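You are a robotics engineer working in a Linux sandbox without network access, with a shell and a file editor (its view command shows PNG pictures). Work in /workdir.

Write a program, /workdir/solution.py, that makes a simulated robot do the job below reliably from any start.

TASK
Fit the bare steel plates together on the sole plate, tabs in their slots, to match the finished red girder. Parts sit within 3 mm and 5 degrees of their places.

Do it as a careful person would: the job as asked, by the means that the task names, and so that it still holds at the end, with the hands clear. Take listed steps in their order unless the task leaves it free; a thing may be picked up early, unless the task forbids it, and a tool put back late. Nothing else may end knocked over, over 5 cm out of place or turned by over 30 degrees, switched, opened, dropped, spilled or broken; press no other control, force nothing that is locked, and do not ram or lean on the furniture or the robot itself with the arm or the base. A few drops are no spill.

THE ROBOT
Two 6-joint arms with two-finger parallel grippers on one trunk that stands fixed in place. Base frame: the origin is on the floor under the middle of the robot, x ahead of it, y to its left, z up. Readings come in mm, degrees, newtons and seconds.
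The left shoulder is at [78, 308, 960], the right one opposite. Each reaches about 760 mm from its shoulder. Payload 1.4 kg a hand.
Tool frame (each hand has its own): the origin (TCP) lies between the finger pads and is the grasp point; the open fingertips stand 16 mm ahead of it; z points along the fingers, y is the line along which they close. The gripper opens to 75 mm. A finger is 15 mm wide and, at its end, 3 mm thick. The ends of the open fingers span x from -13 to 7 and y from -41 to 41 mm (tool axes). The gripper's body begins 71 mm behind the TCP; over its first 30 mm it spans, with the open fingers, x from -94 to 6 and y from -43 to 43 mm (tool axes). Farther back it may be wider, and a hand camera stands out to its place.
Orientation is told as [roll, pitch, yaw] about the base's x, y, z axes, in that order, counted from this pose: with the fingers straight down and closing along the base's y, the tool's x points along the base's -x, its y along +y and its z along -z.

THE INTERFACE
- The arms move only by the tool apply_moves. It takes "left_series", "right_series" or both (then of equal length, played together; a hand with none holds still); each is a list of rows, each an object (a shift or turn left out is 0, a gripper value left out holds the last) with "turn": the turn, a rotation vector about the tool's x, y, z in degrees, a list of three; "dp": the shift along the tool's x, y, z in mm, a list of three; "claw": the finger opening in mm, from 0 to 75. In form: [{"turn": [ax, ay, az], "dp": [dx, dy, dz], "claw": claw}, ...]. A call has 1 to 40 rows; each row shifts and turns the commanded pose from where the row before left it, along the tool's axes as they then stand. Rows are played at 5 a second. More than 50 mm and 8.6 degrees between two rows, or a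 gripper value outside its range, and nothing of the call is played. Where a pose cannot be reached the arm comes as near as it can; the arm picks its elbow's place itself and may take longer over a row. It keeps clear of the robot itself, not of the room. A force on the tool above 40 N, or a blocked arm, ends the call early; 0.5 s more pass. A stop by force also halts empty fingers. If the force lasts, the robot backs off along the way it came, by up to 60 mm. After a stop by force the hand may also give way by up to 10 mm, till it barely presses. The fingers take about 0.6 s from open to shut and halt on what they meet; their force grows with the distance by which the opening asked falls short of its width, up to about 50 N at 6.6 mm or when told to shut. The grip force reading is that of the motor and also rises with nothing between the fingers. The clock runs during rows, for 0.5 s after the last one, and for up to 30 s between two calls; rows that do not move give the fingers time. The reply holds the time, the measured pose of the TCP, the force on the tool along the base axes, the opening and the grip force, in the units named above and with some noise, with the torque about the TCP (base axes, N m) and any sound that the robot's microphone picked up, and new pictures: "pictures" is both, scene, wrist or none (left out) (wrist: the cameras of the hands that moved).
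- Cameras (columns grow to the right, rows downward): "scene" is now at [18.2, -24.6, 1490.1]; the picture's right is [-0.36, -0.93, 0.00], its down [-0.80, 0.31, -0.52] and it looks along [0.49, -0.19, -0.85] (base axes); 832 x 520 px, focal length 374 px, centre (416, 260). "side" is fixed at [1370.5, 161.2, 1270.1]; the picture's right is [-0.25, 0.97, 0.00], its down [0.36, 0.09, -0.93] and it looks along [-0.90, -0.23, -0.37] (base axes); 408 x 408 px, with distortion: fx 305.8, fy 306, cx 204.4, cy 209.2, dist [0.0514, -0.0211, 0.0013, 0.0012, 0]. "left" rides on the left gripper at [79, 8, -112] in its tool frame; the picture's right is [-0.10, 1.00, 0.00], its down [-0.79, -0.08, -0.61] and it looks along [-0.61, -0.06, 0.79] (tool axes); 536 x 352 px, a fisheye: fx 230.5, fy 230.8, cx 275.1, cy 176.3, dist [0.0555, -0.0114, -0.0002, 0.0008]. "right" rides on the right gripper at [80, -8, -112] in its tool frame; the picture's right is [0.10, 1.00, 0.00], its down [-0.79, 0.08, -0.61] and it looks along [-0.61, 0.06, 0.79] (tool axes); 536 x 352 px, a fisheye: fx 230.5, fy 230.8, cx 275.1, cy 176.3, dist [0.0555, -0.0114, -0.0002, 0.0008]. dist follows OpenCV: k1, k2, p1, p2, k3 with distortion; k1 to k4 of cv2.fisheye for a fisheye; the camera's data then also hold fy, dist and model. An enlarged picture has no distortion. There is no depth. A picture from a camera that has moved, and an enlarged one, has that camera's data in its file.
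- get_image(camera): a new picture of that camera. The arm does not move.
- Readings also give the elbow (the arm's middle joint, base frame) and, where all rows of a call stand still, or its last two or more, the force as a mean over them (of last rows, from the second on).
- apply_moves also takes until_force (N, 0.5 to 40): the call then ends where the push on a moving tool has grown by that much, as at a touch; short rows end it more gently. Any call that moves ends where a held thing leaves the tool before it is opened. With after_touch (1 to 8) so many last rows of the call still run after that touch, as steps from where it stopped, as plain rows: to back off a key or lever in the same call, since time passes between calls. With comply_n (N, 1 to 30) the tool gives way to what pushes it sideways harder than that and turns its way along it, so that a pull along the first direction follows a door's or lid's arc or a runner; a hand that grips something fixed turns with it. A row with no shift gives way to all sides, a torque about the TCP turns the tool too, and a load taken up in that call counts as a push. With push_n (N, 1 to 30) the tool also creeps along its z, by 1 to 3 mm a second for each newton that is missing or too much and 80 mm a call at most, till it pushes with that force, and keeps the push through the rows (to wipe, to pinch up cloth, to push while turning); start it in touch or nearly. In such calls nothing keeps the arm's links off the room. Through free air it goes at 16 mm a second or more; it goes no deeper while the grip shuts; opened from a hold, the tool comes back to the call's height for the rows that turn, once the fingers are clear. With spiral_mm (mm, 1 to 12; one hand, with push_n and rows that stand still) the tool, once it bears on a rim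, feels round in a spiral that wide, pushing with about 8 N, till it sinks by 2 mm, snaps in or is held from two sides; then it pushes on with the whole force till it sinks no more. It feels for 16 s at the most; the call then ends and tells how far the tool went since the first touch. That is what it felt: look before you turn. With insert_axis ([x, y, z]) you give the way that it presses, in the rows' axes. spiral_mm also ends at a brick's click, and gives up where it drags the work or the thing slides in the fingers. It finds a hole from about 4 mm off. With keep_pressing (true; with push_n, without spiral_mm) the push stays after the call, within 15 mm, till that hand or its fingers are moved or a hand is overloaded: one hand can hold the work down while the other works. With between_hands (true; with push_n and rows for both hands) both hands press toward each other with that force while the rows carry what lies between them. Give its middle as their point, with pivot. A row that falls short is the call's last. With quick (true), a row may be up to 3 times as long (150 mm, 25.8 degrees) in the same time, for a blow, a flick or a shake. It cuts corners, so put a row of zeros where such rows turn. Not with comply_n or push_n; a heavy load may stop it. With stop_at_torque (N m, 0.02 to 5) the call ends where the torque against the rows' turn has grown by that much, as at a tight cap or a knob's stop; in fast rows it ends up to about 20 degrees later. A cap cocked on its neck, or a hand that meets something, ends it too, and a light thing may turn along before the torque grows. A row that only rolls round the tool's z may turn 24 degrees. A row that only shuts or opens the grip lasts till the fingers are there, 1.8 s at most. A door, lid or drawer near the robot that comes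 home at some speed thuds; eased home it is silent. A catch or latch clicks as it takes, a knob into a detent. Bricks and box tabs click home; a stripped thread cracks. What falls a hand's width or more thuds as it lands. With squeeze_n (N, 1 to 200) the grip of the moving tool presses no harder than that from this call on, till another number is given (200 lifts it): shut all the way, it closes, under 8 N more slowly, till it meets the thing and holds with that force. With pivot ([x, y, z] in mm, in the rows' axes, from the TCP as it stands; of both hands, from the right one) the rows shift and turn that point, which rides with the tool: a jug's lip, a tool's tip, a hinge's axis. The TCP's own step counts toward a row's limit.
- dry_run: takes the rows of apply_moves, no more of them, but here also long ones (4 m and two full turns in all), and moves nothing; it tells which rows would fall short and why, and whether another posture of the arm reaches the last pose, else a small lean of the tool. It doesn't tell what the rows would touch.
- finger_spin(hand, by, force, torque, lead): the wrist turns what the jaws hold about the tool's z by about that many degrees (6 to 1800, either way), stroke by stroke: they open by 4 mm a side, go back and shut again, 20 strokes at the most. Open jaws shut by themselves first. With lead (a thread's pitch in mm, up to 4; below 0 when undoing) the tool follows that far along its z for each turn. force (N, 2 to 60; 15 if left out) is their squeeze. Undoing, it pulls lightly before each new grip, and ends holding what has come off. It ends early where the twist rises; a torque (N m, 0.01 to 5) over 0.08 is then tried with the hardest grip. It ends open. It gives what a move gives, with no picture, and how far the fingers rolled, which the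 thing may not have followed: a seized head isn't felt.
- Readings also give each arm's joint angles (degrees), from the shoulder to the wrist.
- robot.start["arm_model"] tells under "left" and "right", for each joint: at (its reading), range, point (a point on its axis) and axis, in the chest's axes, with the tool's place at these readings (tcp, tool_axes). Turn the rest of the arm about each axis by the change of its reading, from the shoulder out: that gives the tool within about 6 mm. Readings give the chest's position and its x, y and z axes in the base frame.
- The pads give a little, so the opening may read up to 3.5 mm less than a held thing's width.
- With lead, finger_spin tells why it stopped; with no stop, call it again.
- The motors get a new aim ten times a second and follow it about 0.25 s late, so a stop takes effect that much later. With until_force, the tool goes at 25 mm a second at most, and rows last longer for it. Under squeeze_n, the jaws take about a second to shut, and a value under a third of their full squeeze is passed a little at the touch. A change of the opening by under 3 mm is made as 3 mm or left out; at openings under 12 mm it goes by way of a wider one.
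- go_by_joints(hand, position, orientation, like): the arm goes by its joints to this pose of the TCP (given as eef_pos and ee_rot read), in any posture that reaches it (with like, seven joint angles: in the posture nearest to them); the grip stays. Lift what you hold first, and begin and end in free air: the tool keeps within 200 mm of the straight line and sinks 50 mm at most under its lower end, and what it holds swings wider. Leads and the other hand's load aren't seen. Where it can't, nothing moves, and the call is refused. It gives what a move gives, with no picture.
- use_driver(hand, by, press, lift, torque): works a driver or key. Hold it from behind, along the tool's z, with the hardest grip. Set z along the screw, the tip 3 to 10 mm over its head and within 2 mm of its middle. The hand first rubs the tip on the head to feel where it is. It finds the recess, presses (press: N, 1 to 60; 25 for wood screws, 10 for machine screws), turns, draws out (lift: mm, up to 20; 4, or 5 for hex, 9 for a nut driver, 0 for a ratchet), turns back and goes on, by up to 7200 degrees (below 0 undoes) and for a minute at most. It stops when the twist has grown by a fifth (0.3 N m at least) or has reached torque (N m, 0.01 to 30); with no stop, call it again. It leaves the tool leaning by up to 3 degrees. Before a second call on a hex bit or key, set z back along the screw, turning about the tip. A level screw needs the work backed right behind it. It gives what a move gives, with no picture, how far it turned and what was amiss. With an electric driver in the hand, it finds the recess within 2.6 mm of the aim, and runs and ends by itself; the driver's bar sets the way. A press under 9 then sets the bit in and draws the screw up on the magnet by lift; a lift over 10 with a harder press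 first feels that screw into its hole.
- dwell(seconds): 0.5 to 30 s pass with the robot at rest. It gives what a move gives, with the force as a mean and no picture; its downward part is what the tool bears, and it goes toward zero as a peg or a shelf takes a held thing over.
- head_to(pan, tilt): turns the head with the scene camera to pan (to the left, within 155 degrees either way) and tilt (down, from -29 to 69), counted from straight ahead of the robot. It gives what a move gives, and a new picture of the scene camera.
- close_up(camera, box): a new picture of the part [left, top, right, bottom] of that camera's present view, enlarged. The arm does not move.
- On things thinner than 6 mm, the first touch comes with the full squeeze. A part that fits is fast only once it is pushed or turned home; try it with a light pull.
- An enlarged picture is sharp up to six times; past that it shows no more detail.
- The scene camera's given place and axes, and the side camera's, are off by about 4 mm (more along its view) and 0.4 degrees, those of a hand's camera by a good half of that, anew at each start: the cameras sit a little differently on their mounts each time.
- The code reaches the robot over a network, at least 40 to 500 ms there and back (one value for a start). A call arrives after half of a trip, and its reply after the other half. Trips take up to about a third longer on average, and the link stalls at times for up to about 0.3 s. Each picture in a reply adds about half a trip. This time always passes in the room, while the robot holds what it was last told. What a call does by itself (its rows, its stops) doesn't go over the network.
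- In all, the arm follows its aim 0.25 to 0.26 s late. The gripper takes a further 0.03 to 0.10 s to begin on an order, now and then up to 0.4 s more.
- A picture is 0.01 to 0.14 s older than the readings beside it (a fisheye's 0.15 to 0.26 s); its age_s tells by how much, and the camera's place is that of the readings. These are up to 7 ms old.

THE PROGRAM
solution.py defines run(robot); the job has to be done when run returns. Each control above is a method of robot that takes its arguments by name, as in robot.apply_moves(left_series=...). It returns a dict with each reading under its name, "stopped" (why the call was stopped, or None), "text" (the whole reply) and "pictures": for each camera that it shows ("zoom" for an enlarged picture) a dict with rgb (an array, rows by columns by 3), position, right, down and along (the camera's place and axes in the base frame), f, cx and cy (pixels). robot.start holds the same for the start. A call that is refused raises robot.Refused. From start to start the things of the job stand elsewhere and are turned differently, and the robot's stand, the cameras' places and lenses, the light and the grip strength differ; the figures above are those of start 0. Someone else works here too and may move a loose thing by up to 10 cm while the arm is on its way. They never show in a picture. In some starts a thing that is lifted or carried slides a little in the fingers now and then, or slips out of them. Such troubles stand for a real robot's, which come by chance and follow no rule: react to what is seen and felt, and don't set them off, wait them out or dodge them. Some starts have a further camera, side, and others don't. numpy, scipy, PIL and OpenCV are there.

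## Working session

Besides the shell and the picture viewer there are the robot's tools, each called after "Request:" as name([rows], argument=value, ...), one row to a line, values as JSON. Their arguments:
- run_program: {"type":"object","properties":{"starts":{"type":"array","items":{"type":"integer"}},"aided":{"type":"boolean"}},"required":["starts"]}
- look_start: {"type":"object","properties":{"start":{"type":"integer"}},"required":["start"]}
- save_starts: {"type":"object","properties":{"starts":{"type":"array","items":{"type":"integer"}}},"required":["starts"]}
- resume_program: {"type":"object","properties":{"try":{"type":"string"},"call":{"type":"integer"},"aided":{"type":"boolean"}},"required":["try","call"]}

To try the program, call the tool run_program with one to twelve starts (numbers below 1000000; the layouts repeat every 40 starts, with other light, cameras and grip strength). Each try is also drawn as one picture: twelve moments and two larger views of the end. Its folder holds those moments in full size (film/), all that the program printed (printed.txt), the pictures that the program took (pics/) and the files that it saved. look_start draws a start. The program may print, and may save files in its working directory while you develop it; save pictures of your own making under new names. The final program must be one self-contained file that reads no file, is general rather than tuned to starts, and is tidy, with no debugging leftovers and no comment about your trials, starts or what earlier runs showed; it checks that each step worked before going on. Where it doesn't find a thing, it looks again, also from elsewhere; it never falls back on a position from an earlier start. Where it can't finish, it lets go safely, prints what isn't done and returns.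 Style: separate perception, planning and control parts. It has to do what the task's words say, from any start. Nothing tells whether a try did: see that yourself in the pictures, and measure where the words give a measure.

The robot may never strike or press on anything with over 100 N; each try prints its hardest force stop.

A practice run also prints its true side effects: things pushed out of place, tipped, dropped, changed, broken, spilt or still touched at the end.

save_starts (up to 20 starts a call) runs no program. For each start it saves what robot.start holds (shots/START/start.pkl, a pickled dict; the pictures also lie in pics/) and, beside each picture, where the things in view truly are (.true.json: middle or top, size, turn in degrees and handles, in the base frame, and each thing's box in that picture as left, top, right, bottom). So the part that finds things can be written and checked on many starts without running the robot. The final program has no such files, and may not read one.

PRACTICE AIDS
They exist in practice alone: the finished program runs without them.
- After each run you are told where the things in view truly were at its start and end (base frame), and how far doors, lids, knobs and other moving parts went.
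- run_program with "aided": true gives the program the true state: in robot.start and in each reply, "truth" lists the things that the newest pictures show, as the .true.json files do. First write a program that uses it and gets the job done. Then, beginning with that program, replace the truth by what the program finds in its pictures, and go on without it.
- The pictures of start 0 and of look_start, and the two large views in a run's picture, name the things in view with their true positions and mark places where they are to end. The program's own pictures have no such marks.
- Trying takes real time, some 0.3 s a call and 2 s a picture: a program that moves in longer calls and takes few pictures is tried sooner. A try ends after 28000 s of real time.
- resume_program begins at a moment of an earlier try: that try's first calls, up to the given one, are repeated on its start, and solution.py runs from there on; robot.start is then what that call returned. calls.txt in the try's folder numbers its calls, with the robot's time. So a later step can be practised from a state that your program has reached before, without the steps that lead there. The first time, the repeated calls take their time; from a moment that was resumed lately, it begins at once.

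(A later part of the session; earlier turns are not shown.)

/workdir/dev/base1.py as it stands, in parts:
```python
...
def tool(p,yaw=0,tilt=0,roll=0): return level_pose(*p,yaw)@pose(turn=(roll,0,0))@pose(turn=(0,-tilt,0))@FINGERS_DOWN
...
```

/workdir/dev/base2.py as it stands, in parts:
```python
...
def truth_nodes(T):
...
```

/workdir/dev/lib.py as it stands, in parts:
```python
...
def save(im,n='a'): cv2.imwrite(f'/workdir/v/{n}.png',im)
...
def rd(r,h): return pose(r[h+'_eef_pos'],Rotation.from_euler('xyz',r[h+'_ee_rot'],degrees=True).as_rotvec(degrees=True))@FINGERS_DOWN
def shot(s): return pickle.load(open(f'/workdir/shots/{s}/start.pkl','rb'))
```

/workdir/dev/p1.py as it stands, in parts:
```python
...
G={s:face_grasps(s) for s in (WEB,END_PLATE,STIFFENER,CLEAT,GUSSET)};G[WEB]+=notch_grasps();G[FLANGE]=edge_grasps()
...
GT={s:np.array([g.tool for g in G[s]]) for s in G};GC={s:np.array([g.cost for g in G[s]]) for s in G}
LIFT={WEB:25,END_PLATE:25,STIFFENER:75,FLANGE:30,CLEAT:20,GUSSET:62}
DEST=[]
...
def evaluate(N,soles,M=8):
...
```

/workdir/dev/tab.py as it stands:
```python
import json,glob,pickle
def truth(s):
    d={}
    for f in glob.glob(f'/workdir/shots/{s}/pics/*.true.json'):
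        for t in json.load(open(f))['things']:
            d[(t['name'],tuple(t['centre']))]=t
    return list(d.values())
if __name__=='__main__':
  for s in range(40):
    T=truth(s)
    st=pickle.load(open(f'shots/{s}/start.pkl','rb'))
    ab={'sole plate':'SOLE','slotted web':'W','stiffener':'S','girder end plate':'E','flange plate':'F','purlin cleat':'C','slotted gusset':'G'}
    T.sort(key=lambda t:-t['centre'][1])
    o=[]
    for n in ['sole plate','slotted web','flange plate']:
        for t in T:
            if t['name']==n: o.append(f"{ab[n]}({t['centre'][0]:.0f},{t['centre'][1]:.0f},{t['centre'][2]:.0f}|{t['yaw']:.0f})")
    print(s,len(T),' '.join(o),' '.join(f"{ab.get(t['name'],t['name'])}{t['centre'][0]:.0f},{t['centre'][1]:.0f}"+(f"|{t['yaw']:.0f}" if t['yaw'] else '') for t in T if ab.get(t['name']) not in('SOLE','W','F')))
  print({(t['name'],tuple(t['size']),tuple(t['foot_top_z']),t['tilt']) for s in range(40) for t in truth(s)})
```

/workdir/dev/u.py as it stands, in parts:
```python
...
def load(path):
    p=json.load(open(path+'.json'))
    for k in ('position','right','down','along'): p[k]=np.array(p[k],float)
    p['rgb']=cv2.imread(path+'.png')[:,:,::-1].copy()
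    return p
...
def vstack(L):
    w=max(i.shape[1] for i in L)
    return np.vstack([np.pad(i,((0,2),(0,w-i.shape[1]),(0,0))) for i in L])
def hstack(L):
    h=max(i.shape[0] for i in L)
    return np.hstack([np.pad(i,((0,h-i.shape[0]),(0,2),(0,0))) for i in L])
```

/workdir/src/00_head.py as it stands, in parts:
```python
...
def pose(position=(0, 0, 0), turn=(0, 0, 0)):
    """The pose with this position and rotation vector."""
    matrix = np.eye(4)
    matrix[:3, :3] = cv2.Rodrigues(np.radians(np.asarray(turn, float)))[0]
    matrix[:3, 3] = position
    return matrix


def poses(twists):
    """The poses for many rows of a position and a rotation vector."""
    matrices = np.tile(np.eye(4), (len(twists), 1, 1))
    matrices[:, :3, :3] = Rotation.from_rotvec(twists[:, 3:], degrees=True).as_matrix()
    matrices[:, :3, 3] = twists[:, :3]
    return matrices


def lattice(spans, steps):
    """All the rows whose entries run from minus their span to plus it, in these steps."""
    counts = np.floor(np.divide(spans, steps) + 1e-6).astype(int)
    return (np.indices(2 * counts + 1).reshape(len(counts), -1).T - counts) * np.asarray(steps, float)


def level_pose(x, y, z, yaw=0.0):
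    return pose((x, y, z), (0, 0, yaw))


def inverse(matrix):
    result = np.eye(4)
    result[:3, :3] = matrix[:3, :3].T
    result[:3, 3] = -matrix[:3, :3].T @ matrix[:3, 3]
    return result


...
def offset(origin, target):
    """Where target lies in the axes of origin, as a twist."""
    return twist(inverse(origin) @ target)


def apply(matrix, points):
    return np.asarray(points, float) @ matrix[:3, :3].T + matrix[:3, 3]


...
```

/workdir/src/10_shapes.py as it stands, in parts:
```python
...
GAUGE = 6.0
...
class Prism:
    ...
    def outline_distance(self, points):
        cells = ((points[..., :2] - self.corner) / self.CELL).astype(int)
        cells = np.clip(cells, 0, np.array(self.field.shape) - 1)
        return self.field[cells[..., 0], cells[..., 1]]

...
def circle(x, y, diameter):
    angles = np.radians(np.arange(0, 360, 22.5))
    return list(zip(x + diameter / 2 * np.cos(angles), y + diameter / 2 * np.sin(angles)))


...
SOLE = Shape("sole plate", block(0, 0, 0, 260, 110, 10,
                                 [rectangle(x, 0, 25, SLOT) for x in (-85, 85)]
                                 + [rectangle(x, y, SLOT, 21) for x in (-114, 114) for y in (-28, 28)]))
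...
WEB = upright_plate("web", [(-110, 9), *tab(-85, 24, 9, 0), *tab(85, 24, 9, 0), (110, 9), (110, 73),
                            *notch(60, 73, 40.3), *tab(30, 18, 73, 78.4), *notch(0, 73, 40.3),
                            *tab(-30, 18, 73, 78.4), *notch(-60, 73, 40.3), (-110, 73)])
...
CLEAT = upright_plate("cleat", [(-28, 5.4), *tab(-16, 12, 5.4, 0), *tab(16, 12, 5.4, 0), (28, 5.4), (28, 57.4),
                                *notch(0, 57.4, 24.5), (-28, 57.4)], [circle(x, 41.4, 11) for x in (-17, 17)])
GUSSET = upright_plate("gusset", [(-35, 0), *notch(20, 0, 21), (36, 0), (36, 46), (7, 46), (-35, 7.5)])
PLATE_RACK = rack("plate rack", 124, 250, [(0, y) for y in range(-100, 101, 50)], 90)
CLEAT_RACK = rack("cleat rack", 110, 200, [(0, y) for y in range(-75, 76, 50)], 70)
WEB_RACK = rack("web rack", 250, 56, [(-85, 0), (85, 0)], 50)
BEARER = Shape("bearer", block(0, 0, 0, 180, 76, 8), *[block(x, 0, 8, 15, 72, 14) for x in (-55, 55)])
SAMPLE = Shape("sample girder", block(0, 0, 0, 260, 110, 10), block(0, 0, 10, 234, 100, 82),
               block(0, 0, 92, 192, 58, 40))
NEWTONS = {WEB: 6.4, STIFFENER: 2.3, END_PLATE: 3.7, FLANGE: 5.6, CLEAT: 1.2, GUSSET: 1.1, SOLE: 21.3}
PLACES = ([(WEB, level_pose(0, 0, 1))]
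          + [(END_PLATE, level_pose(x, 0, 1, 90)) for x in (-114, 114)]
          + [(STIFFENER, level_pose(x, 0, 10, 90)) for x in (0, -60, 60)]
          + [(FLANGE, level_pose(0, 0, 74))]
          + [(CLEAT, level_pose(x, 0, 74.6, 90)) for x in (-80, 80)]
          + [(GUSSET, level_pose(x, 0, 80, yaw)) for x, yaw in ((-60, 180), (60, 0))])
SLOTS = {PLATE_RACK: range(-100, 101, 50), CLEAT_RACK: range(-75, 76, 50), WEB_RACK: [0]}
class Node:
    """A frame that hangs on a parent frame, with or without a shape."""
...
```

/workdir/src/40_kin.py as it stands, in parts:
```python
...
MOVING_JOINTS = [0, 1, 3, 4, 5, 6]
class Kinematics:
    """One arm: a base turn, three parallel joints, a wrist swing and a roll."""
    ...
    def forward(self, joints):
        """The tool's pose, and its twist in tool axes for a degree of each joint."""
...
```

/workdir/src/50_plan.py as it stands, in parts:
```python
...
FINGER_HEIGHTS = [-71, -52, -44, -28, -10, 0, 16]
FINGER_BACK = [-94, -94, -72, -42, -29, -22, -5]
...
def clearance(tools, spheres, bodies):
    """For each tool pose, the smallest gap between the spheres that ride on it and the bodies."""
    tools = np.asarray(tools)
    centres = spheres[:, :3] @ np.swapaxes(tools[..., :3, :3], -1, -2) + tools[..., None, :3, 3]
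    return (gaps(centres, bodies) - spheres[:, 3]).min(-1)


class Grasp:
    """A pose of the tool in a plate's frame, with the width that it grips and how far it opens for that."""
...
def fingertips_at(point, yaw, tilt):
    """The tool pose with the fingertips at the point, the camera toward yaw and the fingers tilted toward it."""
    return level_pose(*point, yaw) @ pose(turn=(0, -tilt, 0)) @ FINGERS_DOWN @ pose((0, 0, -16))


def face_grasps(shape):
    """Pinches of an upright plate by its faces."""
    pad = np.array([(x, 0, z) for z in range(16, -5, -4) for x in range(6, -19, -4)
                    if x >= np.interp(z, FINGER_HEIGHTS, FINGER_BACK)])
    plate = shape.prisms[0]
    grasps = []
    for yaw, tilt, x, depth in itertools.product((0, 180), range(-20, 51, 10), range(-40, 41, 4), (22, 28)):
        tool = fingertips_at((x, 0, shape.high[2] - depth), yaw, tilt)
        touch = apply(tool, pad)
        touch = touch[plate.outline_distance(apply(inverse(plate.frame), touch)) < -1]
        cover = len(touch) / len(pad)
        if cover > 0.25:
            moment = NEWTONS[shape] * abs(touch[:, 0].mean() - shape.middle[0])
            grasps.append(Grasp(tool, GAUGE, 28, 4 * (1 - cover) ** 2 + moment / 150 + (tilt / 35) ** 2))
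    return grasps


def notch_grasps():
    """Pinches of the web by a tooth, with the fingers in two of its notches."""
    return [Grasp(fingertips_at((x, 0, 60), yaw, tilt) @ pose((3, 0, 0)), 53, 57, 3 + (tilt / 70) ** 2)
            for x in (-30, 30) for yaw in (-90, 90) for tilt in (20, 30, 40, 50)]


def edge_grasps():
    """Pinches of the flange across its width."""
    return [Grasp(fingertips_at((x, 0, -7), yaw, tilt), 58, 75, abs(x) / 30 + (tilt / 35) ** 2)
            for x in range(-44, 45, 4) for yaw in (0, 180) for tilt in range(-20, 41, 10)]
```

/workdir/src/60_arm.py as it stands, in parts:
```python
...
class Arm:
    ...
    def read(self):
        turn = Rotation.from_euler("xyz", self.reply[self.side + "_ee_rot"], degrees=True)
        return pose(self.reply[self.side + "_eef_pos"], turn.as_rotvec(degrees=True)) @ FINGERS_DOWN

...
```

```bash
cd /workdir/dev; cat > g1.py <<'EOF'
from lib import *
rows=[]
for s in (28,36):
    D=pickle.load(open(f'../runs/010_start{s}/D.pkl','rb'));S=[d for d in D if d[0]=='stair'];ims=[]
    for j in range(6):
        im=np.full((260,260,3),255,np.uint8);f=lambda x,y:np.c_[130+x*120,130-y*120].astype(np.int32)
        x=np.array([d[1][j] for d in S]);y=np.array([d[2][j] for d in S]);t=np.array([d[3][j] for d in S]);t-=np.mean(t-y)
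        cv2.polylines(im,[f(np.array([-1,1]),np.array([-1,1]))],0,(200,200,200));cv2.polylines(im,[f(x,y)],0,(255,0,0));cv2.polylines(im,[f(x,t)],0,(0,0,255))
        for p in f(x,y): cv2.circle(im,tuple(map(int,p)),2,(255,0,0))
        ims.append(im)
    rows.append(hstack(ims))
    for d in D[len(S):][:8]+D[-4:]: print(d[0],d[2],'' if d[3] is None else d[3]-d[2])
save(vstack(rows))
EOF
python3 g1.py
```

```text
big [ 0.28  0.79 -0.33  0.32  0.32  0.48] 
wait [ 0.28  0.79 -0.38  0.38  0.32  0.48] 
wait [ 0.27  0.73 -0.26  0.22  0.32  0.48] 
dither [-0.01  0.28 -0.42  0.03  0.09 -0.  ] [ 0.95 -1.13  1.53 -1.16  2.3  -0.56]
big [-0.32 -0.19  0.12 -0.62 -0.25 -0.34] 
wait [-0.3  -0.06 -0.03 -0.4  -0.28 -0.24] 
wait [-0.3  -0.06 -0.03 -0.4  -0.28 -0.24] 
dither [-0.14  0.31  0.18 -0.08 -0.25 -0.13] [ 0.87 -1.18  1.6  -1.29  2.18 -0.66]
big [ 0.08  0.44 -0.29  0.43  0.22  0.14] 
fast [-0.02  0.4  -0.25  0.05 -0.05  0.07] [ 1.06 -1.15  1.59 -1.28  2.26 -0.63]
big [-0.06 -0.08 -0.4  -0.02 -0.05 -0.03] 
fast [-0.15 -0.12 -0.04 -0.02 -0.18 -0.12] [ 0.99 -1.15  1.49 -1.16  2.28 -0.54]
big [0.2  0.23 0.19 0.49 0.15 0.2 ] 
wait [0.19 0.25 0.17 0.5  0.14 0.2 ] 
wait [0.21 0.24 0.14 0.52 0.15 0.21] 
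dither [ 0.12 -0.15  0.2   0.17  0.35  0.11] [ 1.42 -2.61  3.59 -4.97  1.01  0.14]
big [-0.02 -0.46  0.18 -0.22 -0.03  0.05] 
wait [-0.02 -0.47  0.22 -0.25 -0.03  0.05] 
wait [-0.02 -0.47  0.22 -0.25 -0.03  0.05] 
dither [-0.02 -0.18 -0.2   0.37 -0.01  0.15] [ 1.56 -2.72  3.78 -5.11  1.01  0.15]
big [0.19 0.1  0.15 0.47 0.3  0.1 ] 
fast [ 0.12 -0.12  0.03  0.39  0.09  0.2 ] [ 1.6  -2.68  3.74 -5.07  1.06  0.13]
big [-0.07 -0.51  0.01 -0.01 -0.21 -0.25] 
fast [-0.03 -0.1  -0.04  0.24 -0.02 -0.02] [ 1.57 -2.64  3.66 -5.03  1.01  0.16]
```

View /workdir/v/a.png

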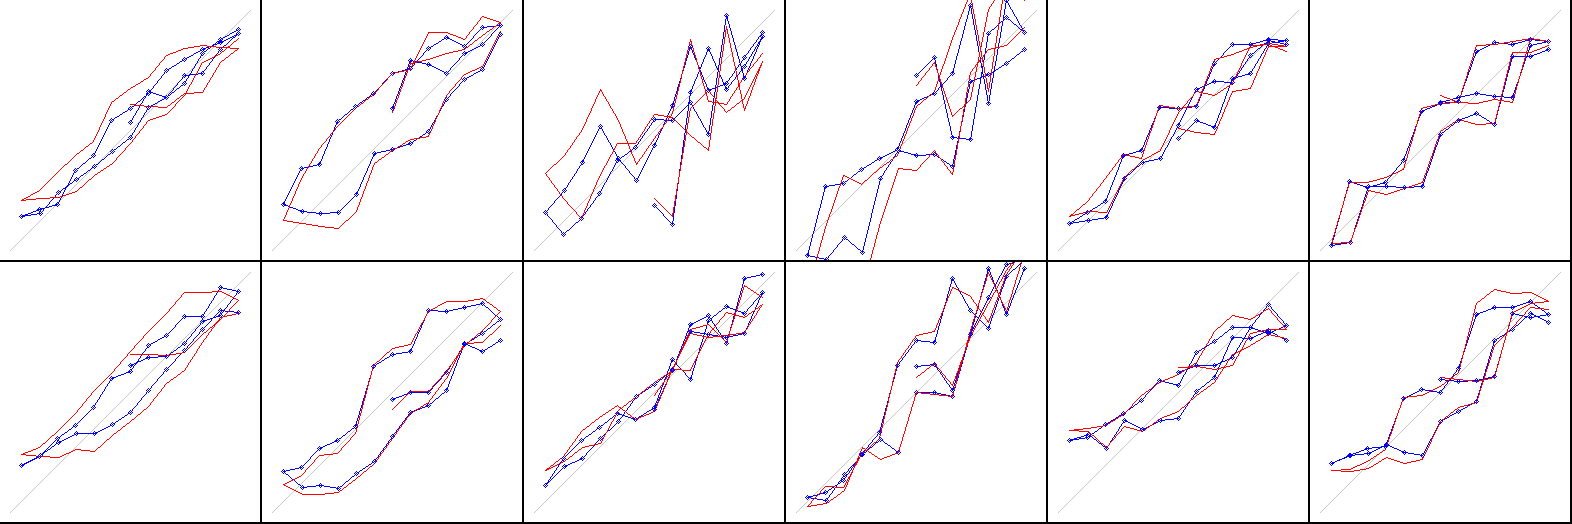

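```bash
cd /workdir/dev; cat > g2.py <<'EOF'
from lib import *
np.set_printoptions(precision=1)
K=Kinematics(shot(0),'right')
for s in (28,36):
    LL=pickle.load(open(f'../runs/010_start{s}/log.pkl','rb'));M=[e for e in LL if e['tag']=='move'][2:]
    D=pickle.load(open(f'../runs/010_start{s}/D.pkl','rb'))
    q0=M[0]['aim'];Rz=level_pose(0,0,0,q0[0])[:3,:3];T0=K.forward(q0)[0];off=np.mean([d[3]-d[2] for d in D if d[3] is not None],0)
    for i,(e,d) in enumerate(zip(M,D)):
        if d[0]=='wait' or (s==36 and d[0]=='stair') or 20<i<31: continue
        T=rd(e['reply'],'right');tr='' if d[3] is None else (K.forward(q0+d[3]-off)[0]-e['cmd'])[:3,3]@Rz
        print(d[0],'%.2f'%d[1][0],(e['cmd']-T0)[:3,3]@Rz,'err',(T-e['cmd'])[:3,3]@Rz,offset(e['cmd'],T)[3:],np.array(e['reply']['right_joint angles'])[MOVING_JOINTS]-q0,tr)
EOF
python3 g2.py
```

```text
stair 0.00 [-0.3 -0.3  0. ] err [1.2 1.  1.3] [-0.1 -0.   0.2] [ 0.   0.2 -0.6  0.4  0.   0.3] [1.6 2.3 1.4]
stair 0.15 [-2.   0.8 -2.3] err [2.4 1.9 0.9] [-0.2 -0.1 -0. ] [ 0.3  0.5 -0.8  0.6  0.   0.3] [2.5 1.2 0.7]
stair 0.30 [-3.8  1.8 -4.6] err [ 0.9  0.6 -1.7] [-0.3 -0.1  0. ] [0.2 0.5 0.3 0.  0.  0.3] [ 1.1  0.2 -1.6]
stair 0.45 [-5.6  2.8 -7. ] err [ 0.8  0.1 -0.8] [-0.  -0.3 -0.2] [ 0.4  0.5  0.6 -0.1  0.4  0.3] [ 1.4 -0.8 -0.7]
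stair 0.60 [-7.4  3.8 -9.2] err [ 0.6 -1.   0.8] [-0.1 -0.  -0.2] [0.4 0.6 0.4 0.7 0.4 0.3] [ 1.  -1.8  1.2]
stair 0.75 [ -9.2   4.8 -11.5] err [ 0.6 -0.6  1.3] [ 0.  -0.1  0. ] [0.6 0.6 0.6 0.9 0.7 0.8] [ 0.8 -1.2  1.6]
stair 0.90 [-11.    5.7 -13.8] err [ 1.1 -0.4  1. ] [-0.1 -0.2 -0.1] [0.8 0.8 0.8 0.9 0.8 0.7] [ 1.4 -1.2  1.5]
stair 0.75 [ -9.2   4.8 -11.5] err [ 0.2 -0.2  0.4] [0.  0.1 0. ] [0.7 0.8 0.5 1.  0.7 0.8] [ 0.7 -0.2  0.7]
stair 0.60 [-7.4  3.8 -9.2] err [-0.7  0.5 -2.3] [0.1 0.1 0.1] [0.6 0.7 1.  0.2 0.7 0.7] [-0.4  1.  -2.4]
stair 0.45 [-5.6  2.8 -7. ] err [-0.4  0.7 -0.9] [0.2 0.4 0.2] [0.5 0.7 0.  0.9 0.6 0.7] [ 0.   1.9 -0.7]
stair 0.30 [-3.8  1.8 -4.6] err [-1.1  1.3 -3.1] [0.1 0.5 0.2] [0.4 0.7 0.2 0.5 0.6 0.7] [-0.8  2.6 -3.2]
stair 0.15 [-2.   0.8 -2.3] err [-1.   1.3 -2.9] [-0.1  0.4 -0. ] [0.2 0.4 0.1 0.3 0.2 0.3] [-0.9  2.7 -3.1]
stair -0.00 [-0.3 -0.3  0. ] err [-2.4  1.3 -4.9] [0.  0.8 0.1] [0.2 0.4 0.1 0.2 0.2 0.3] [-2.2  3.  -5.1]
stair -0.15 [ 1.4 -1.3  2.4] err [-0.9  1.4 -3.9] [0.2 0.5 0.1] [ 0.   0.3 -0.1 -0.2  0.2  0.2] [-0.6  2.9 -4. ]
stair -0.30 [ 3.2 -2.3  4.8] err [-1.5  0.5 -4.7] [ 0.   0.6 -0. ] [-0.3  0.1 -0.1 -0.3 -0.3 -0.3] [-1.6  1.9 -5.2]
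stair -0.45 [ 4.9 -3.4  7.2] err [-1.   0.4 -4.3] [ 0.1  0.6 -0.1] [-0.4  0.  -0.4 -0.4 -0.3 -0.4] [-0.9  1.8 -4.5]
stair -0.60 [ 6.5 -4.4  9.6] err [-0.5 -0.  -2.2] [-0.   0.3  0.1] [-0.7 -0.3 -0.8 -0.4 -0.6 -0.4] [-0.7  2.1 -3.5]
stair -0.75 [ 8.2 -5.5 12. ] err [-1.2  0.9 -3.5] [-0.   0.6  0.3] [-0.7 -0.4 -0.8 -0.6 -0.6 -0.4] [-1.1  2.3 -4. ]
stair -0.90 [ 9.9 -6.6 14.4] err [-1.   1.3 -3.5] [-0.   0.3 -0.2] [-0.8 -0.7 -0.6 -1.1 -0.8 -0.9] [-1.   2.6 -3.7]
stair -0.75 [ 8.2 -5.5 12. ] err [-0.1  0.4 -1.5] [-0.  -0.  -0.2] [-0.7 -0.7 -0.5 -1.1 -0.8 -0.9] [ 0.2  1.5 -1.8]
stair -0.60 [ 6.5 -4.4  9.6] err [-0.4  1.2 -0.6] [-0.2 -0.1  0.1] [-0.6 -0.7 -0.3 -0.9 -0.8 -0.5] [-0.1  0.9 -0.7]
big 0.00 [-0.3 -0.3  0. ] err [-1.2  2.  -5.5] [0.1 0.8 0.3] [ 0.2  0.7 -0.2  0.2  0.2  0.5] 
dither 0.00 [-0.3 -0.3  0. ] err [ 1.6 -0.3 -0.2] [ 0.1 -0.1  0. ] [ 0.   0.2 -0.3  0.   0.1 -0. ] [ 1.7  0.  -0.2]
big 0.00 [-0.3 -0.3  0. ] err [ 2.2 -2.3  1.8] [-0.1 -0.7 -0.1] [-0.3 -0.2  0.1 -0.6 -0.3 -0.3] 
dither 0.00 [-0.3 -0.3  0. ] err [-1.3 -0.6 -3.6] [-0.2  0.4  0. ] [-0.2  0.2  0.2 -0.2 -0.3 -0.1] [-0.9 -0.7 -3.4]
big 0.00 [-0.3 -0.3  0. ] err [-0.   0.3 -6.7] [ 0.   0.8 -0.1] [ 0.   1.1 -0.7  0.4  0.1 -0. ] 
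dither 0.00 [-0.3 -0.3  0. ] err [-0.2 -1.6 -2.2] [ 0.   0.2 -0.1] [-0.2  0.3  0.   0.   0.  -0.2] [ 0.1 -2.2 -2.3]
big 0.00 [-0.3 -0.3  0. ] err [ 1.4 -1.5  4.6] [-0.  -0.5 -0.2] [-0.2 -0.5 -0.2  0.1 -0.1 -0.3] 
dither 0.00 [-0.3 -0.3  0. ] err [-0.2  0.6 -0.8] [-0.1  0.1  0. ] [ 0.   0.   0.  -0.1 -0.1 -0. ] [ 0.1  1.  -0.6]
big 0.00 [-0.3 -0.3  0. ] err [-1.1  0.2 -2.9] [0.1 0.6 0.1] [ 0.1  0.4 -0.2  0.4  0.2  0.2] 
fast 0.00 [-0.3 -0.3  0. ] err [ 0.3  0.1 -2.2] [-0.1  0.2  0.1] [ 0.   0.4 -0.3  0.1  0.   0.1] [ 0.7  1.4 -2.3]
big 0.00 [-0.3 -0.3  0. ] err [ 2.4 -0.3  2.9] [-0.  -0.5  0. ] [-0.1 -0.1 -0.5  0.  -0.1 -0. ] 
fast 0.00 [-0.3 -0.3  0. ] err [ 0.6 -0.8  1.3] [-0.1 -0.2  0. ] [-0.2 -0.1 -0.1  0.  -0.2 -0.1] [ 0.9 -0.1  1.6]
big 0.00 [-0.2 -0.3 -0.1] err [-3.6  1.1 -3.2] [ 0.1  0.9 -0. ] [0.1 0.2 0.2 0.5 0.2 0.2] 
dither 0.00 [-0.2 -0.3 -0.1] err [-1.7 -0.1 -0.3] [0.3 0.2 0. ] [ 0.  -0.2  0.2  0.2  0.3  0. ] [-1.3 -0.8 -0.1]
big 0.00 [-0.2 -0.3 -0.1] err [ 0.7 -0.   2.4] [-0.1 -0.5  0.1] [-0.1 -0.5  0.2 -0.2 -0.  -0.1] 
dither 0.00 [-0.2 -0.3 -0.1] err [ 0.1 -0.   1.6] [-0.  -0.   0.2] [-0.1 -0.3 -0.   0.2 -0.   0.1] [0.1 0.3 1.8]
big 0.00 [-0.2 -0.3 -0.1] err [-2.3  2.  -2.6] [ 0.   0.6 -0.3] [0.3 0.2 0.2 0.2 0.2 0. ] 
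dither 0.00 [-0.2 -0.3 -0.1] err [-0.7  0.  -0.5] [-0.  -0.1 -0.2] [ 0.  -0.2  0.4 -0.3 -0.  -0.2] [-0.7  0.6 -0.2]
big 0.00 [-0.2 -0.3 -0.1] err [-0.2 -0.8  1.8] [ 0.  -0.2 -0.1] [-0.2 -0.4  0.1  0.  -0.1 -0.3] 
dither 0.00 [-0.2 -0.3 -0.1] err [-1.1 -0.4 -0.1] [-0. -0.  0.] [-0.1 -0.2  0.4 -0.2 -0.  -0.1] [-1.1 -0.6 -0.1]
big 0.00 [-0.2 -0.3 -0.1] err [-3.   0.5 -2.1] [ 0.2  0.7 -0.1] [0.1 0.1 0.1 0.5 0.3 0. ] 
fast 0.00 [-0.2 -0.3 -0.1] err [-1.5  0.7  0. ] [0.  0.3 0.1] [ 0.  -0.2  0.2  0.3  0.1  0.1] [-1.5  1.1  0.1]
big 0.00 [-0.2 -0.3 -0.1] err [ 1.  -0.1  3.3] [-0.2 -0.5 -0.2] [-0.2 -0.5 -0.   0.  -0.2 -0.3] 
fast 0.00 [-0.2 -0.3 -0.1] err [-0.5 -0.2  0.5] [-0.   0.1  0. ] [-0.1 -0.1 -0.   0.2 -0.  -0.1] [-0.3  0.2  0.7]
```

```bash
cd /workdir/dev; sed -i 's/range(-20, 51, 10), range(-40, 41, 4), (22, 28))/range(-20, 61, 10), range(-39, 40, 3), (24,))/' ../src/50_plan.py; cat > p2.py <<'EOF'
from p1 import *
for g,c,s in zip(G[GUSSET],DEST[-1][0][1],SRC[GUSSET]):
    if c and s and g.tool[0,0]>0: print(apply(g.tool,(0,0,16)),np.degrees(np.arcsin(-g.tool[0,2])).round(),round(g.cost,1),end='; ')
seen=set()
for st in range(40):
    N=truth_nodes(truth(st));w=tuple([n for n in N if n.shape is WEB][0].local[:2,3])
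    if w in seen or w[0] in(550,): continue
    seen.add(w)
    B=[n for n in N if n.shape in (WEB_RACK,PLATE_RACK,CLEAT_RACK,BEARER)]+[Node(SAMPLE,level_pose(w[0]+200,w[1]+290,740,-102))]
    tw=lattice((100,120,0,0,0,90),(20,20,1,1,1,15))+(w[0]-60,w[1]+300,740,0,0,90);tw=tw[tw[:,5]<180];S=poses(tw)
    sp=np.c_[SOLE.outline,np.zeros(len(SOLE.outline))];ok=clearance(S,sp,B)>5;S=S[ok];tw=tw[ok]
    o,src=evaluate(N,S,10);c=o.min(1).sum(0);f=lambda c:'-' if c>90 else 'v' if c>=10 else str(int(c))
    print(w,len(S),'feasible',(o.min(1).max(0)<90).sum())
    for i in np.argsort(c)[:2]: print('   ',tw[i][[0,1,5]],round(c[i]),' '.join(s.name[0].upper()+f(a[0,i])+f(a[1,i]) for (s,P),a in zip(PLACES,o)))
EOF
time python3 p2.py | tail -n +18
```

```text
3.7221574783325195
(np.float64(650.0), np.float64(-440.0)) 265 feasible 0
    [ 550. -180.   75.] 133 W-v E-2 E12 S31 S-1 S21 F-0 C-0 Cv1 G-v G--
    [ 570. -160.   75.] 133 W-v E-2 E12 S31 S-1 S21 F-0 C-0 Cv1 G-v G--
(np.float64(500.0), np.float64(-240.0)) 265 feasible 6
    [400.  20.  90.] 18 W50 E0v E0v S0v S0v S0v F00 C20 C20 G-1 Gv-
    [400.   0.  90.] 18 W50 E0v E0v S0v S0v S0v F00 C20 C20 G-1 Gv-
(np.float64(650.0), np.float64(-390.0)) 265 feasible 0
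    [ 550. -130.   75.] 128 Wv3 E43 E13 S22 S32 S12 F-0 Cv0 Cv1 G-v G--
    [570. -90.  75.] 129 Wv3 E33 E13 S12 S22 S12 F-0 Cv0 Cv2 G-v G--
(np.float64(600.0), np.float64(-340.0)) 272 feasible 4
    [500. -20.  90.] 25 Wv3 E2v E0v S02 S12 S02 F00 Cv0 Cv1 G-1 Gv-
    [500. -40.  90.] 25 Wv3 E2v E0v S12 S12 S02 F00 Cv0 Cv1 G-1 Gv-
(np.float64(650.0), np.float64(-240.0)) 265 feasible 0
    [570.  80. 105.] 135 Wvv E2v E0v S1v S1v S0v F0- Cv1 Cv3 G-- Gv-
    [550.  40.  90.] 211 Wv3 E1v E0v S0v S1v S0v F0- Cv1 Cv3 G-- G--
(np.float64(600.0), np.float64(-290.0)) 272 feasible 9
    [500.  30.  90.] 33 Wv3 E1v E0v S0v S0v S0v F00 Cv0 Cv1 G-v Gv-
    [500. -10.  90.] 34 Wv3 E1v E0v S0v S1v S0v F00 Cv0 Cv1 G-v Gv-
(np.float64(500.0), np.float64(-390.0)) 265 feasible 6
    [ 420. -130.  105.] 9 Wv0 E-1 E01 S20 S-0 S00 F00 C-0 Cv0 G-1 G-1
    [ 400. -130.   75.] 20 Wv0 E21 E01 S00 S10 S00 F00 Cv0 Cv0 G-1 Gv-
(np.float64(600.0), np.float64(-440.0)) 265 feasible 0
    [ 500. -140.   90.] 120 Wv3 E-1 E01 S20 S-0 S10 F-0 C-0 Cv0 G-v G--
    [ 500. -120.   90.] 120 Wv3 E-1 E01 S20 S30 S10 F-0 C-0 Cv0 G-v G--
(np.float64(650.0), np.float64(-290.0)) 272 feasible 0
    [550.  30.  90.] 212 Wv3 E1v E0v S1v S1v S0v F0- Cv1 Cv2 G-- G--
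    [550. -30.  75.] 212 Wv3 E1v E0v S1v S1v S1v F-0 Cv0 Cv2 G-- G--
(np.float64(650.0), np.float64(-340.0)) 272 feasible 0
    [550. -80.  75.] 127 Wv3 E3v E1v S13 S23 S13 F-0 Cv0 Cv1 G-v G--
    [570. -80.  75.] 128 Wv3 E3v E1v S13 S23 S13 F-0 Cv0 Cv2 G-v G--
(np.float64(500.0), np.float64(-440.0)) 265 feasible 8
    [ 420. -140.  105.] 7 Wv0 E-0 E00 S30 S-0 S00 F00 C-0 Cv0 G-1 G-1
    [ 400. -200.   90.] 7 Wv0 E-0 E00 S30 S-0 S10 F10 C-0 Cv0 G-1 G-1
(np.float64(500.0), np.float64(-340.0)) 272 feasible 13
    [400. -20.  90.] 18 Wv0 E13 E03 S01 S01 S01 F00 Cv0 Cv0 G-1 Gv-
    [420. -20.  90.] 19 Wv0 E13 E03 S01 S01 S01 F00 Cv0 Cv0 G-1 Gv-
(np.float64(600.0), np.float64(-390.0)) 265 feasible 0
    [500. -70.  90.] 112 Wv3 E32 E02 S11 S21 S01 F10 Cv0 Cv0 G-1 G--
    [500. -90.  90.] 113 Wv3 E-2 E02 S11 S21 S01 F-0 Cv0 Cv0 G-1 G--
(np.float64(500.0), np.float64(-290.0)) 272 feasible 26
    [400.  10.  90.] 18 Wv0 E0v E0v S02 S02 S02 F00 Cv0 Cv0 G-1 Gv-
    [420.  10.  90.] 18 Wv0 E0v E0v S02 S02 S02 F00 Cv0 Cv0 G-1 Gv-
real	1m1.954s
user	1m3.297s
sys	0m4.962s
```

```bash
cd /workdir/dev; python3 - <<'EOF'
s=open('../src/50_plan.py').read()
a=s.index('def face_grasps');b=s.index('def notch_grasps')
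s=s[:a]+'''def face_grasps(shape):
    """Pinches of an upright plate by its faces."""
    pad = np.array([(x, 0, z) for z in range(15, -4, -2) for x in range(5, -14, -2)
                    if x >= np.interp(z, FINGER_HEIGHTS, FINGER_BACK)])
    plate = shape.prisms[0]
    grasps = []
    for yaw, tilt, x in itertools.product((0, 180), range(-20, 61, 10), range(-38, 39, 4)):
        tool = fingertips_at((x, 0, shape.high[2] - 24), yaw, tilt) @ pose((-6, 0, 0))
        touch = apply(tool, pad)
        touch = touch[plate.outline_distance(apply(inverse(plate.frame), touch)) < 0]
        cover = len(touch) / len(pad)
        if cover > 0.25:
            moment = NEWTONS[shape] * abs(touch[:, 0].mean() - shape.middle[0])
            grasps.append(Grasp(tool, GAUGE, 28, 4 * (1 - cover) ** 2 + moment / 150 + (tilt / 35) ** 2))
    return grasps


'''+s[b:]
open('../src/50_plan.py','w').write(s)
EOF
sed -i 's/>3.5/>2.6/g' p1.py; sed -i 's/for i in np.argsort(c)\[:2\]/for i in np.argsort(c)[:1]/; s/print(w,len/print(np.array(w),len/' p2.py;  python3 p2.py | tail -n +18
```

```text
3.373103141784668
[-8.  0. 22.] -0.0 1.7; [-4.  0. 22.] -0.0 1.0; [ 0.  0. 22.] -0.0 0.5; [ 4.  0. 22.] -0.0 0.2; [ 8.  0. 22.] -0.0 0.1; [-7.91  0.   23.04] 10.0 1.6; [-3.91  0.   23.04] 10.0 0.9; [ 0.09  0.   23.04] 10.0 0.5; [-11.64   0.    24.05] 20.0 2.5; [-7.64  0.   24.05] 20.0 1.6; [-3.64  0.   24.05] 20.0 1.0; [-11.2   0.   25. ] 30.0 2.5; [ 650. -440.] 265 feasible 0
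    [ 550. -180.   75.] 123 W-3 E-2 E12 S31 S-1 S21 F-0 C-0 Cv1 G-v G--
[ 500. -240.] 265 feasible 181
    [420.  20. 105.] 6 Wv0 E0v E0v S0v S0v S0v F00 C20 C20 G11 Gv1
[ 650. -390.] 265 feasible 0
    [ 550. -130.   75.] 126 Wv3 E-3 E13 S22 S32 S12 F-0 Cv0 Cv1 G-v G--
[ 600. -340.] 272 feasible 7
    [500. -80.  90.] 15 Wv3 E3v E0v S12 S22 S02 F10 Cv0 Cv0 G-1 G-1
[ 650. -240.] 265 feasible 0
    [570.  80. 105.] 127 Wv3 E2v E0v S1v S1v S0v F0- Cv1 Cv2 G-- Gv-
[ 600. -290.] 272 feasible 4
    [500. -10.  90.] 22 Wv3 E1v E0v S0v S1v S0v F00 Cv0 Cv1 G-1 Gv-
[ 500. -390.] 265 feasible 175
    [420. -90. 105.] 7 Wv0 E-1 E01 S00 S-0 S00 F00 C-0 Cv0 G-1 Gv1
[ 600. -440.] 265 feasible 26
    [ 500. -140.   90.] 11 Wv3 E-1 E01 S20 S-0 S10 F-0 C-0 Cv0 G-1 G-1
[ 650. -290.] 272 feasible 0
    [550. -30.  75.] 125 Wv3 E1v E0v S1v S1v S1v F-0 Cv0 Cv2 G-v G--
[ 650. -340.] 272 feasible 0
    [550. -80.  75.] 125 Wv3 E2v E1v S13 S23 S13 F-0 Cv0 Cv1 G-v G--
[ 500. -440.] 265 feasible 207
    [ 420. -120.  105.] 6 Wv0 E-0 E00 S20 S-0 S00 F00 C-0 Cv0 G-1 Gv1
[ 500. -340.] 272 feasible 148
    [400. -20.  90.] 6 Wv0 E13 E03 S01 S01 S01 F00 Cv0 Cv0 Gv1 Gv1
[ 600. -390.] 265 feasible 15
    [500. -70.  90.] 13 Wv3 E32 E02 S11 S21 S01 F10 Cv0 Cv0 G-1 G-1
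[ 500. -290.] 272 feasible 155
    [420.  30. 105.] 6 Wv0 E0v E0v S02 S02 S02 F00 Cv0 Cv0 Gv1 Gv1
```

```bash
cd /workdir/dev; python3 - <<'EOF'
s=open('../src/50_plan.py').read()
s=s.replace("range(-20, 61, 10), range(-38, 39, 4))","range(0, 61, 10), range(-35, 36, 2))").replace(" @ pose((-6, 0, 0))\n        touch","\n        touch")
s=s.replace("the camera toward yaw and the fingers tilted toward it","the camera facing yaw and the fingers tilted that way")
s=s.replace("moment / 150 + (tilt / 35) ** 2","moment / 150 + ((tilt - 20) / 25) ** 2").replace("abs(x) / 30 + (tilt / 35) ** 2","abs(x) / 30 + ((tilt - 20) / 25) ** 2").replace("range(-20, 41, 10)","range(0, 51, 10)")
open('../src/50_plan.py','w').write(s)
s=open('../src/10_shapes.py').read()
s=s.replace('''          + [(CLEAT, level_pose(x, 0, 74.6, 90)) for x in (-80, 80)]
          + [(GUSSET, level_pose(x, 0, 80, yaw)) for x, yaw in ((-60, 180), (60, 0))])''','''          + [(CLEAT, level_pose(80, 0, 74.6, 90)), (GUSSET, level_pose(60, 0, 80))]
          + [(CLEAT, level_pose(-80, 0, 74.6, 90)), (GUSSET, level_pose(-60, 0, 80, 180))])''')
open('../src/10_shapes.py','w').write(s)
s=open('p2.py').read()
s=s.replace("lattice((100,120,0,0,0,90),(20,20,1,1,1,15))+(w[0]-60,w[1]+300,740,0,0,90)","lattice((60,120,0,0,0,180),(20,30,1,1,1,15))+(w[0]-60,w[1]+300,740,0,0,0)").replace("[:1]","[:2]").replace("np.degrees(np.arcsin(-g.tool[0,2])).round(),round(g.cost,1),end='; ')","np.degrees(np.arcsin(-g.tool[0,2])).round(),round(g.cost,1),end='; ')")
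open('p2.py','w').write(s)
EOF
python3 p2.py
```

```text
web 520 [520, 520]
end plate 504 [298, 298]
end plate 504 [298, 298]
stiffener 494 [172, 172]
stiffener 494 [172, 172]
stiffener 494 [172, 172]
flange plate 276 [238, 238]
cleat 444 [444, 444]
gusset 349 [69]
cleat 444 [444, 444]
gusset 349 [49]
web 516
end plate 504
stiffener 484
cleat 337
gusset 54
flange plate 183
3.9577643871307373
[-9.  0. 22.] -0.0 2.7; [-7.  0. 22.] -0.0 2.2; [-5.  0. 22.] -0.0 1.9; [-3.  0. 22.] -0.0 1.5; [-1.  0. 22.] -0.0 1.2; [ 1.  0. 22.] -0.0 1.0; [ 3.  0. 22.] -0.0 0.9; [ 5.  0. 22.] -0.0 0.8; [ 7.  0. 22.] -0.0 0.7; [ 650. -440.] 266 feasible 0
    [ 550. -170.   75.] 120 Wv3 E-1 E11 S20 S-0 S10 F-0 Cv0 G-- C-0 G-v
    [ 550. -170. -105.] 120 Wv3 E11 E-1 S20 S10 S-0 F-0 C-0 G-v Cv0 G--
[ 500. -240.] 266 feasible 58
    [420.  60. 105.] 16 W40 E0v E0v S0v S0v S0v F00 C10 Gv- C10 G-2
    [420.  60. -75.] 16 W40 E0v E0v S0v S0v S0v F00 C10 G-2 C10 Gv-
[ 650. -390.] 266 feasible 0
    [ 550. -120.   75.] 123 Wv3 E32 E02 S11 S21 S01 F-0 Cv0 G-- Cv0 G-v
    [ 550. -120. -105.] 123 Wv3 E02 E32 S11 S01 S21 F-0 Cv0 G-v Cv0 G--
[ 600. -340.] 266 feasible 0
    [500. -40.  90.] 109 Wv3 E1v E0v S01 S01 S01 F00 Cv0 G-- Cv0 G-2
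    [500. -40. -90.] 109 Wv3 E0v E1v S01 S01 S01 F00 Cv0 G-2 Cv0 G--
[ 650. -240.] 266 feasible 0
    [550.  30. -90.] 207 Wv3 E0v E1v S0v S0v S0v F0- Cv0 G-- Cv1 G--
    [550.  30.  90.] 207 Wv3 E1v E0v S0v S0v S0v F0- Cv1 G-- Cv0 G--
[ 600. -290.] 266 feasible 2
    [500.  10.  90.] 21 Wv3 E1v E0v S0v S0v S0v F00 Cv0 Gv- Cv0 G-2
    [500.  10. -90.] 21 Wv3 E0v E1v S0v S0v S0v F00 Cv0 G-2 Cv0 Gv-
[ 500. -390.] 266 feasible 38
    [ 400. -120.  -90.] 8 Wv0 E00 E-0 S00 S00 S10 F00 Cv0 G-2 Cv0 G-2
    [ 420. -120.  -75.] 8 Wv0 E00 E-0 S10 S00 S-0 F00 C-0 G-2 Cv0 G-2
[ 600. -440.] 266 feasible 6
    [ 500. -140.   90.] 19 Wv3 E-1 E01 S10 S-0 S00 F-0 Cv0 G-v C-0 G-2
    [ 500. -140.  -90.] 19 Wv3 E01 E-1 S10 S00 S-0 F-0 C-0 G-2 Cv0 G-v
[ 650. -290.] 266 feasible 0
    [ 550.  -20. -105.] 208 Wv3 E0v E1v S0v S0v S0v F-0 Cv0 G-- Cv2 G--
    [550. -20.  75.] 208 Wv3 E1v E0v S0v S0v S0v F-0 Cv2 G-- Cv0 G--
[ 650. -340.] 266 feasible 0
    [ 550.  -70. -105.] 207 Wv3 E0v E1v S02 S02 S12 F-0 Cv0 G-- Cv1 G--
    [550. -70.  75.] 207 Wv3 E1v E0v S02 S12 S02 F-0 Cv1 G-- Cv0 G--
[ 500. -440.] 266 feasible 62
    [ 400. -200.  -90.] 7 Wv0 E00 E-0 S20 S00 S-0 F00 C-0 G-2 Cv0 G-2
    [ 400. -200.   90.] 7 Wv0 E-0 E00 S20 S-0 S00 F00 Cv0 G-2 C-0 G-2
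[ 500. -340.] 266 feasible 22
    [400. -40. -90.] 16 Wv0 E02 E02 S00 S00 S00 F00 Cv0 G-2 Cv0 Gv-
    [400. -40.  90.] 16 Wv0 E02 E02 S00 S00 S00 F00 Cv0 Gv- Cv0 G-2
[ 600. -390.] 266 feasible 2
    [ 500. -150.   90.] 22 Wv3 E-1 E01 S10 S-0 S00 F-0 Cv0 G-v C-0 G-2
    [ 500. -150.  -90.] 22 Wv3 E01 E-1 S10 S00 S-0 F-0 C-0 G-2 Cv0 G-v
[ 500. -290.] 266 feasible 52
    [400. -20. -90.] 16 Wv0 E0v E0v S01 S01 S01 F00 Cv0 G-2 Cv0 Gv-
    [400. -20.  90.] 16 Wv0 E0v E0v S01 S01 S01 F00 Cv0 Gv- Cv0 G-2
```

```bash
cd /workdir/dev; python3 - <<'EOF'
s=open('../src/50_plan.py').read()
s=s.replace("tool = fingertips_at((x, 0, shape.high[2] - 24), yaw, tilt)","tool = fingertips_at((x, 0, max(shape.high[2] - 23, 25 + tilt / 10)), yaw, tilt)")
open('../src/50_plan.py','w').write(s)
EOF
sed -i 's/\[:2\]/[:4:2]/' p2.py; python3 p2.py | tail -n +19
```

```text
[-7.  0. 25.] -0.0 2.8; [-5.  0. 25.] -0.0 2.4; [-3.  0. 25.] -0.0 2.1; [-1.  0. 25.] -0.0 1.7; [ 1.  0. 25.] -0.0 1.4; [ 3.  0. 25.] -0.0 1.2; [ 5.  0. 25.] -0.0 1.0; [ 7.  0. 25.] -0.0 0.9; [-7.  0. 26.] 10.0 2.2; [-5.  0. 26.] 10.0 1.7; [-3.  0. 26.] 10.0 1.4; [-1.  0. 26.] 10.0 1.1; [ 1.  0. 26.] 10.0 0.9; [ 3.  0. 26.] 10.0 0.6; [-7.  0. 27.] 20.0 1.8; [-5.  0. 27.] 20.0 1.4; [-3.  0. 27.] 20.0 1.0; [-1.  0. 27.] 20.0 0.8; [-9.  0. 28.] 30.0 2.1; [-7.  0. 28.] 30.0 1.7; [ 650. -440.] 266 feasible 16
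    [ 550. -170.   75.] 22 Wv3 E-1 E11 S20 S-0 S10 F-0 Cv0 G-1 C-0 G-v
    [ 570. -170.   75.] 23 W-3 E-1 E11 S20 S-0 S10 F-0 Cv0 G-1 C-0 G-v
[ 500. -240.] 266 feasible 225
    [400.   0. -90.] 5 W40 E0v E0v S0v S0v S0v F00 C10 G1v C10 Gv1
    [400.  30. -90.] 5 W40 E0v E0v S0v S0v S0v F00 C10 G1v C10 Gv1
[ 650. -390.] 266 feasible 14
    [ 550. -120.   75.] 24 Wv3 E32 E02 S11 S21 S01 F-0 Cv0 G-1 Cv0 G-v
    [570. -90.  75.] 26 Wv3 E22 E02 S01 S11 S01 F-0 Cv1 G-1 Cv0 G-v
[ 600. -340.] 266 feasible 50
    [500. -40.  90.] 11 Wv3 E1v E0v S01 S01 S01 F00 Cv0 Gv1 Cv0 G-2
    [ 520. -100.   75.] 13 Wv3 E2v E0v S01 S11 S01 F-0 Cv0 G-1 Cv0 G-2
[ 650. -240.] 266 feasible 0
    [570.  60. -75.] 122 Wv3 E0v E2v S0v S0v S0v F0- Cv0 Gv- Cv1 G--
    [590.   0.  45.] 139 Wvv E0v E1- S0- S0- S0- F-0 Cv- G-- Cv1 G-v
[ 600. -290.] 266 feasible 44
    [500. -20.  90.] 11 Wv3 E1v E0v S0v S0v S0v F00 Cv0 Gv1 Cv0 G-2
    [500. -50.  90.] 12 Wv3 E2v E0v S0v S0v S0v F00 Cv0 G-1 Cv0 G-2
[ 500. -390.] 266 feasible 228
    [ 400. -120.  -90.] 5 Wv0 E00 E-0 S00 S00 S10 F00 Cv0 Gv1 Cv0 Gv1
    [440. -90. 105.] 5 Wv0 E-0 E00 S00 S-0 S00 F00 Cv0 Gv1 C-0 G-1
[ 600. -440.] 266 feasible 75
    [ 500. -200.  -90.] 9 Wv3 E01 E-1 S-0 S10 S-0 F-0 C-0 G-1 Cv0 G-1
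    [ 500. -140.  -90.] 9 Wv3 E01 E-1 S10 S00 S-0 F-0 C-0 G-2 Cv0 G-1
[ 650. -290.] 266 feasible 4
    [550. -20.  75.] 23 Wv3 E1v E0v S0v S0v S0v F-0 Cv2 G-1 Cv0 G-v
    [590. -50.  60.] 35 Wv3 E1v E1- S0v S0v S0- F-0 Cv- G-3 Cv0 G-v
[ 650. -340.] 266 feasible 9
    [550. -70.  75.] 23 Wv3 E1v E0v S02 S12 S02 F-0 Cv1 G-1 Cv0 G-v
    [ 570. -100.   75.] 27 Wv3 E3v E0v S12 S12 S02 F-0 Cv0 G-1 Cv0 G-v
[ 500. -440.] 266 feasible 242
    [ 400. -200.  -90.] 5 Wv0 E00 E-0 S20 S00 S-0 F00 C-0 G-1 Cv0 G-1
    [ 400. -170.  -90.] 5 Wv0 E00 E-0 S00 S00 S-0 F00 C-0 Gv1 Cv0 Gv1
[ 500. -340.] 266 feasible 214
    [400. -40. -90.] 7 Wv0 E02 E02 S00 S00 S00 F00 Cv0 Gv2 Cv0 Gv1
    [420. -40.  90.] 7 Wv0 E12 E02 S00 S00 S00 F00 Cv0 Gv1 Cv0 Gv2
[ 600. -390.] 266 feasible 62
    [500. -90. -90.] 11 Wv3 E01 E-1 S00 S00 S10 F00 Cv0 G-2 Cv0 G-1
    [ 500. -120.  -90.] 11 Wv3 E01 E-1 S10 S00 S20 F10 C-0 G-2 Cv0 G-1
[ 500. -290.] 266 feasible 214
    [400. -20. -90.] 6 Wv0 E0v E0v S01 S01 S01 F00 Cv0 Gv2 Cv0 Gv1
    [420. -20.  90.] 6 Wv0 E0v E0v S01 S01 S01 F00 Cv0 Gv1 Cv0 Gv2
```

```bash
cd /workdir/dev; sed -i 's/FLANGE:30,CLEAT:20,GUSSET:62/FLANGE:22,CLEAT:15,GUSSET:24/' p1.py; sed -i 's/w\[0\] in(550,)/w[0]!=650/; s/lattice((60,120,0,0,0,180),(20,30,1,1,1,15))+(w\[0\]-60,w\[1\]+300,740,0,0,0)/lattice((30,105,0,0,0,40),(10,15,1,1,1,5))+(w[0]-85,w[1]+300,740,0,0,90)/; s/evaluate(N,S,10)/evaluate(N,S,7)/; s/\[:4:2\]/[:16:5]/' p2.py; python3 p2.py | tail -n +19 | cut -c1-100 | tail -24
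```

```text
    [ 535. -170.   90.] 10 Wv3 E-1 E01 S20 S-0 S10 F-0 Cv0 G-1 C-0 G-1
    [ 545. -200.   95.] 10 Wv3 E-1 E11 S-0 S-0 S20 F-0 Cv0 G-1 C-0 G-1
    [ 545. -155.   85.] 11 Wv3 E-1 E01 S20 S-0 S10 F-0 Cv0 G-1 C-0 G-2
    [ 545. -200.   80.] 11 W-3 E-1 E11 S30 S-0 S10 F-0 Cv0 G-1 C-0 G-2
[ 650. -390.] 286 feasible 154
    [ 535. -150.   85.] 14 Wv3 E-2 E02 S11 S-1 S01 F-0 Cv0 G-1 C-0 G-2
    [ 545. -150.   80.] 14 Wv3 E-2 E02 S11 S41 S01 F-0 Cv0 G-1 C-0 G-2
    [ 535. -105.   90.] 22 Wv3 E-2 E02 S11 S21 S01 F-0 Cv0 G-1 C-0 G-v
    [ 545. -135.   75.] 23 Wv3 E32 E02 S11 S21 S01 F-0 Cv0 G-1 Cv0 G-v
[ 650. -240.] 286 feasible 31
    [535.   0.  85.] 22 Wv3 E1v E0v S0v S0v S0v F00 Cv1 G-1 Cv0 G-v
    [545.  15.  80.] 23 Wv3 E1v E0- S0v S0v S0v F-0 Cv2 G-1 Cv0 G-v
    [555.  15.  80.] 25 Wv3 E1v E0- S0v S0v S0v F-0 Cv2 G-3 Cv0 G-v
    [555.  15.  75.] 31 Wv3 E0v E0- S0v S0v S0v F-0 Cv- G-1 Cv0 G-v
[ 650. -290.] 286 feasible 85
    [545. -50.  80.] 21 Wv3 E1v E0v S0v S0v S0v F-0 Cv0 G-1 Cv0 G-v
    [545.  -5.  80.] 22 Wv3 E1v E0v S0v S0v S0v F-0 Cv1 G-1 Cv0 G-v
    [545. -20.  80.] 22 Wv3 E1v E0v S0v S0v S0v F-0 Cv1 G-1 Cv0 G-v
    [535. -50.  90.] 23 Wv3 E2v E0v S0v S1v S0v F00 Cv0 G-1 Cv0 G-v
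[ 650. -340.] 286 feasible 135
    [545. -55.  80.] 21 Wv3 E1v E0v S02 S02 S02 F-0 Cv0 G-1 Cv0 G-v
    [545. -85.  75.] 22 Wv3 E2v E0v S02 S12 S02 F-0 Cv0 G-1 Cv0 G-v
    [535. -55.  90.] 23 Wv3 E2v E0v S02 S12 S02 F10 Cv0 G-1 Cv0 G-v
    [565. -70.  70.] 23 Wv3 E1v E0v S02 S02 S02 F-0 Cv1 G-1 Cv0 G-v
```

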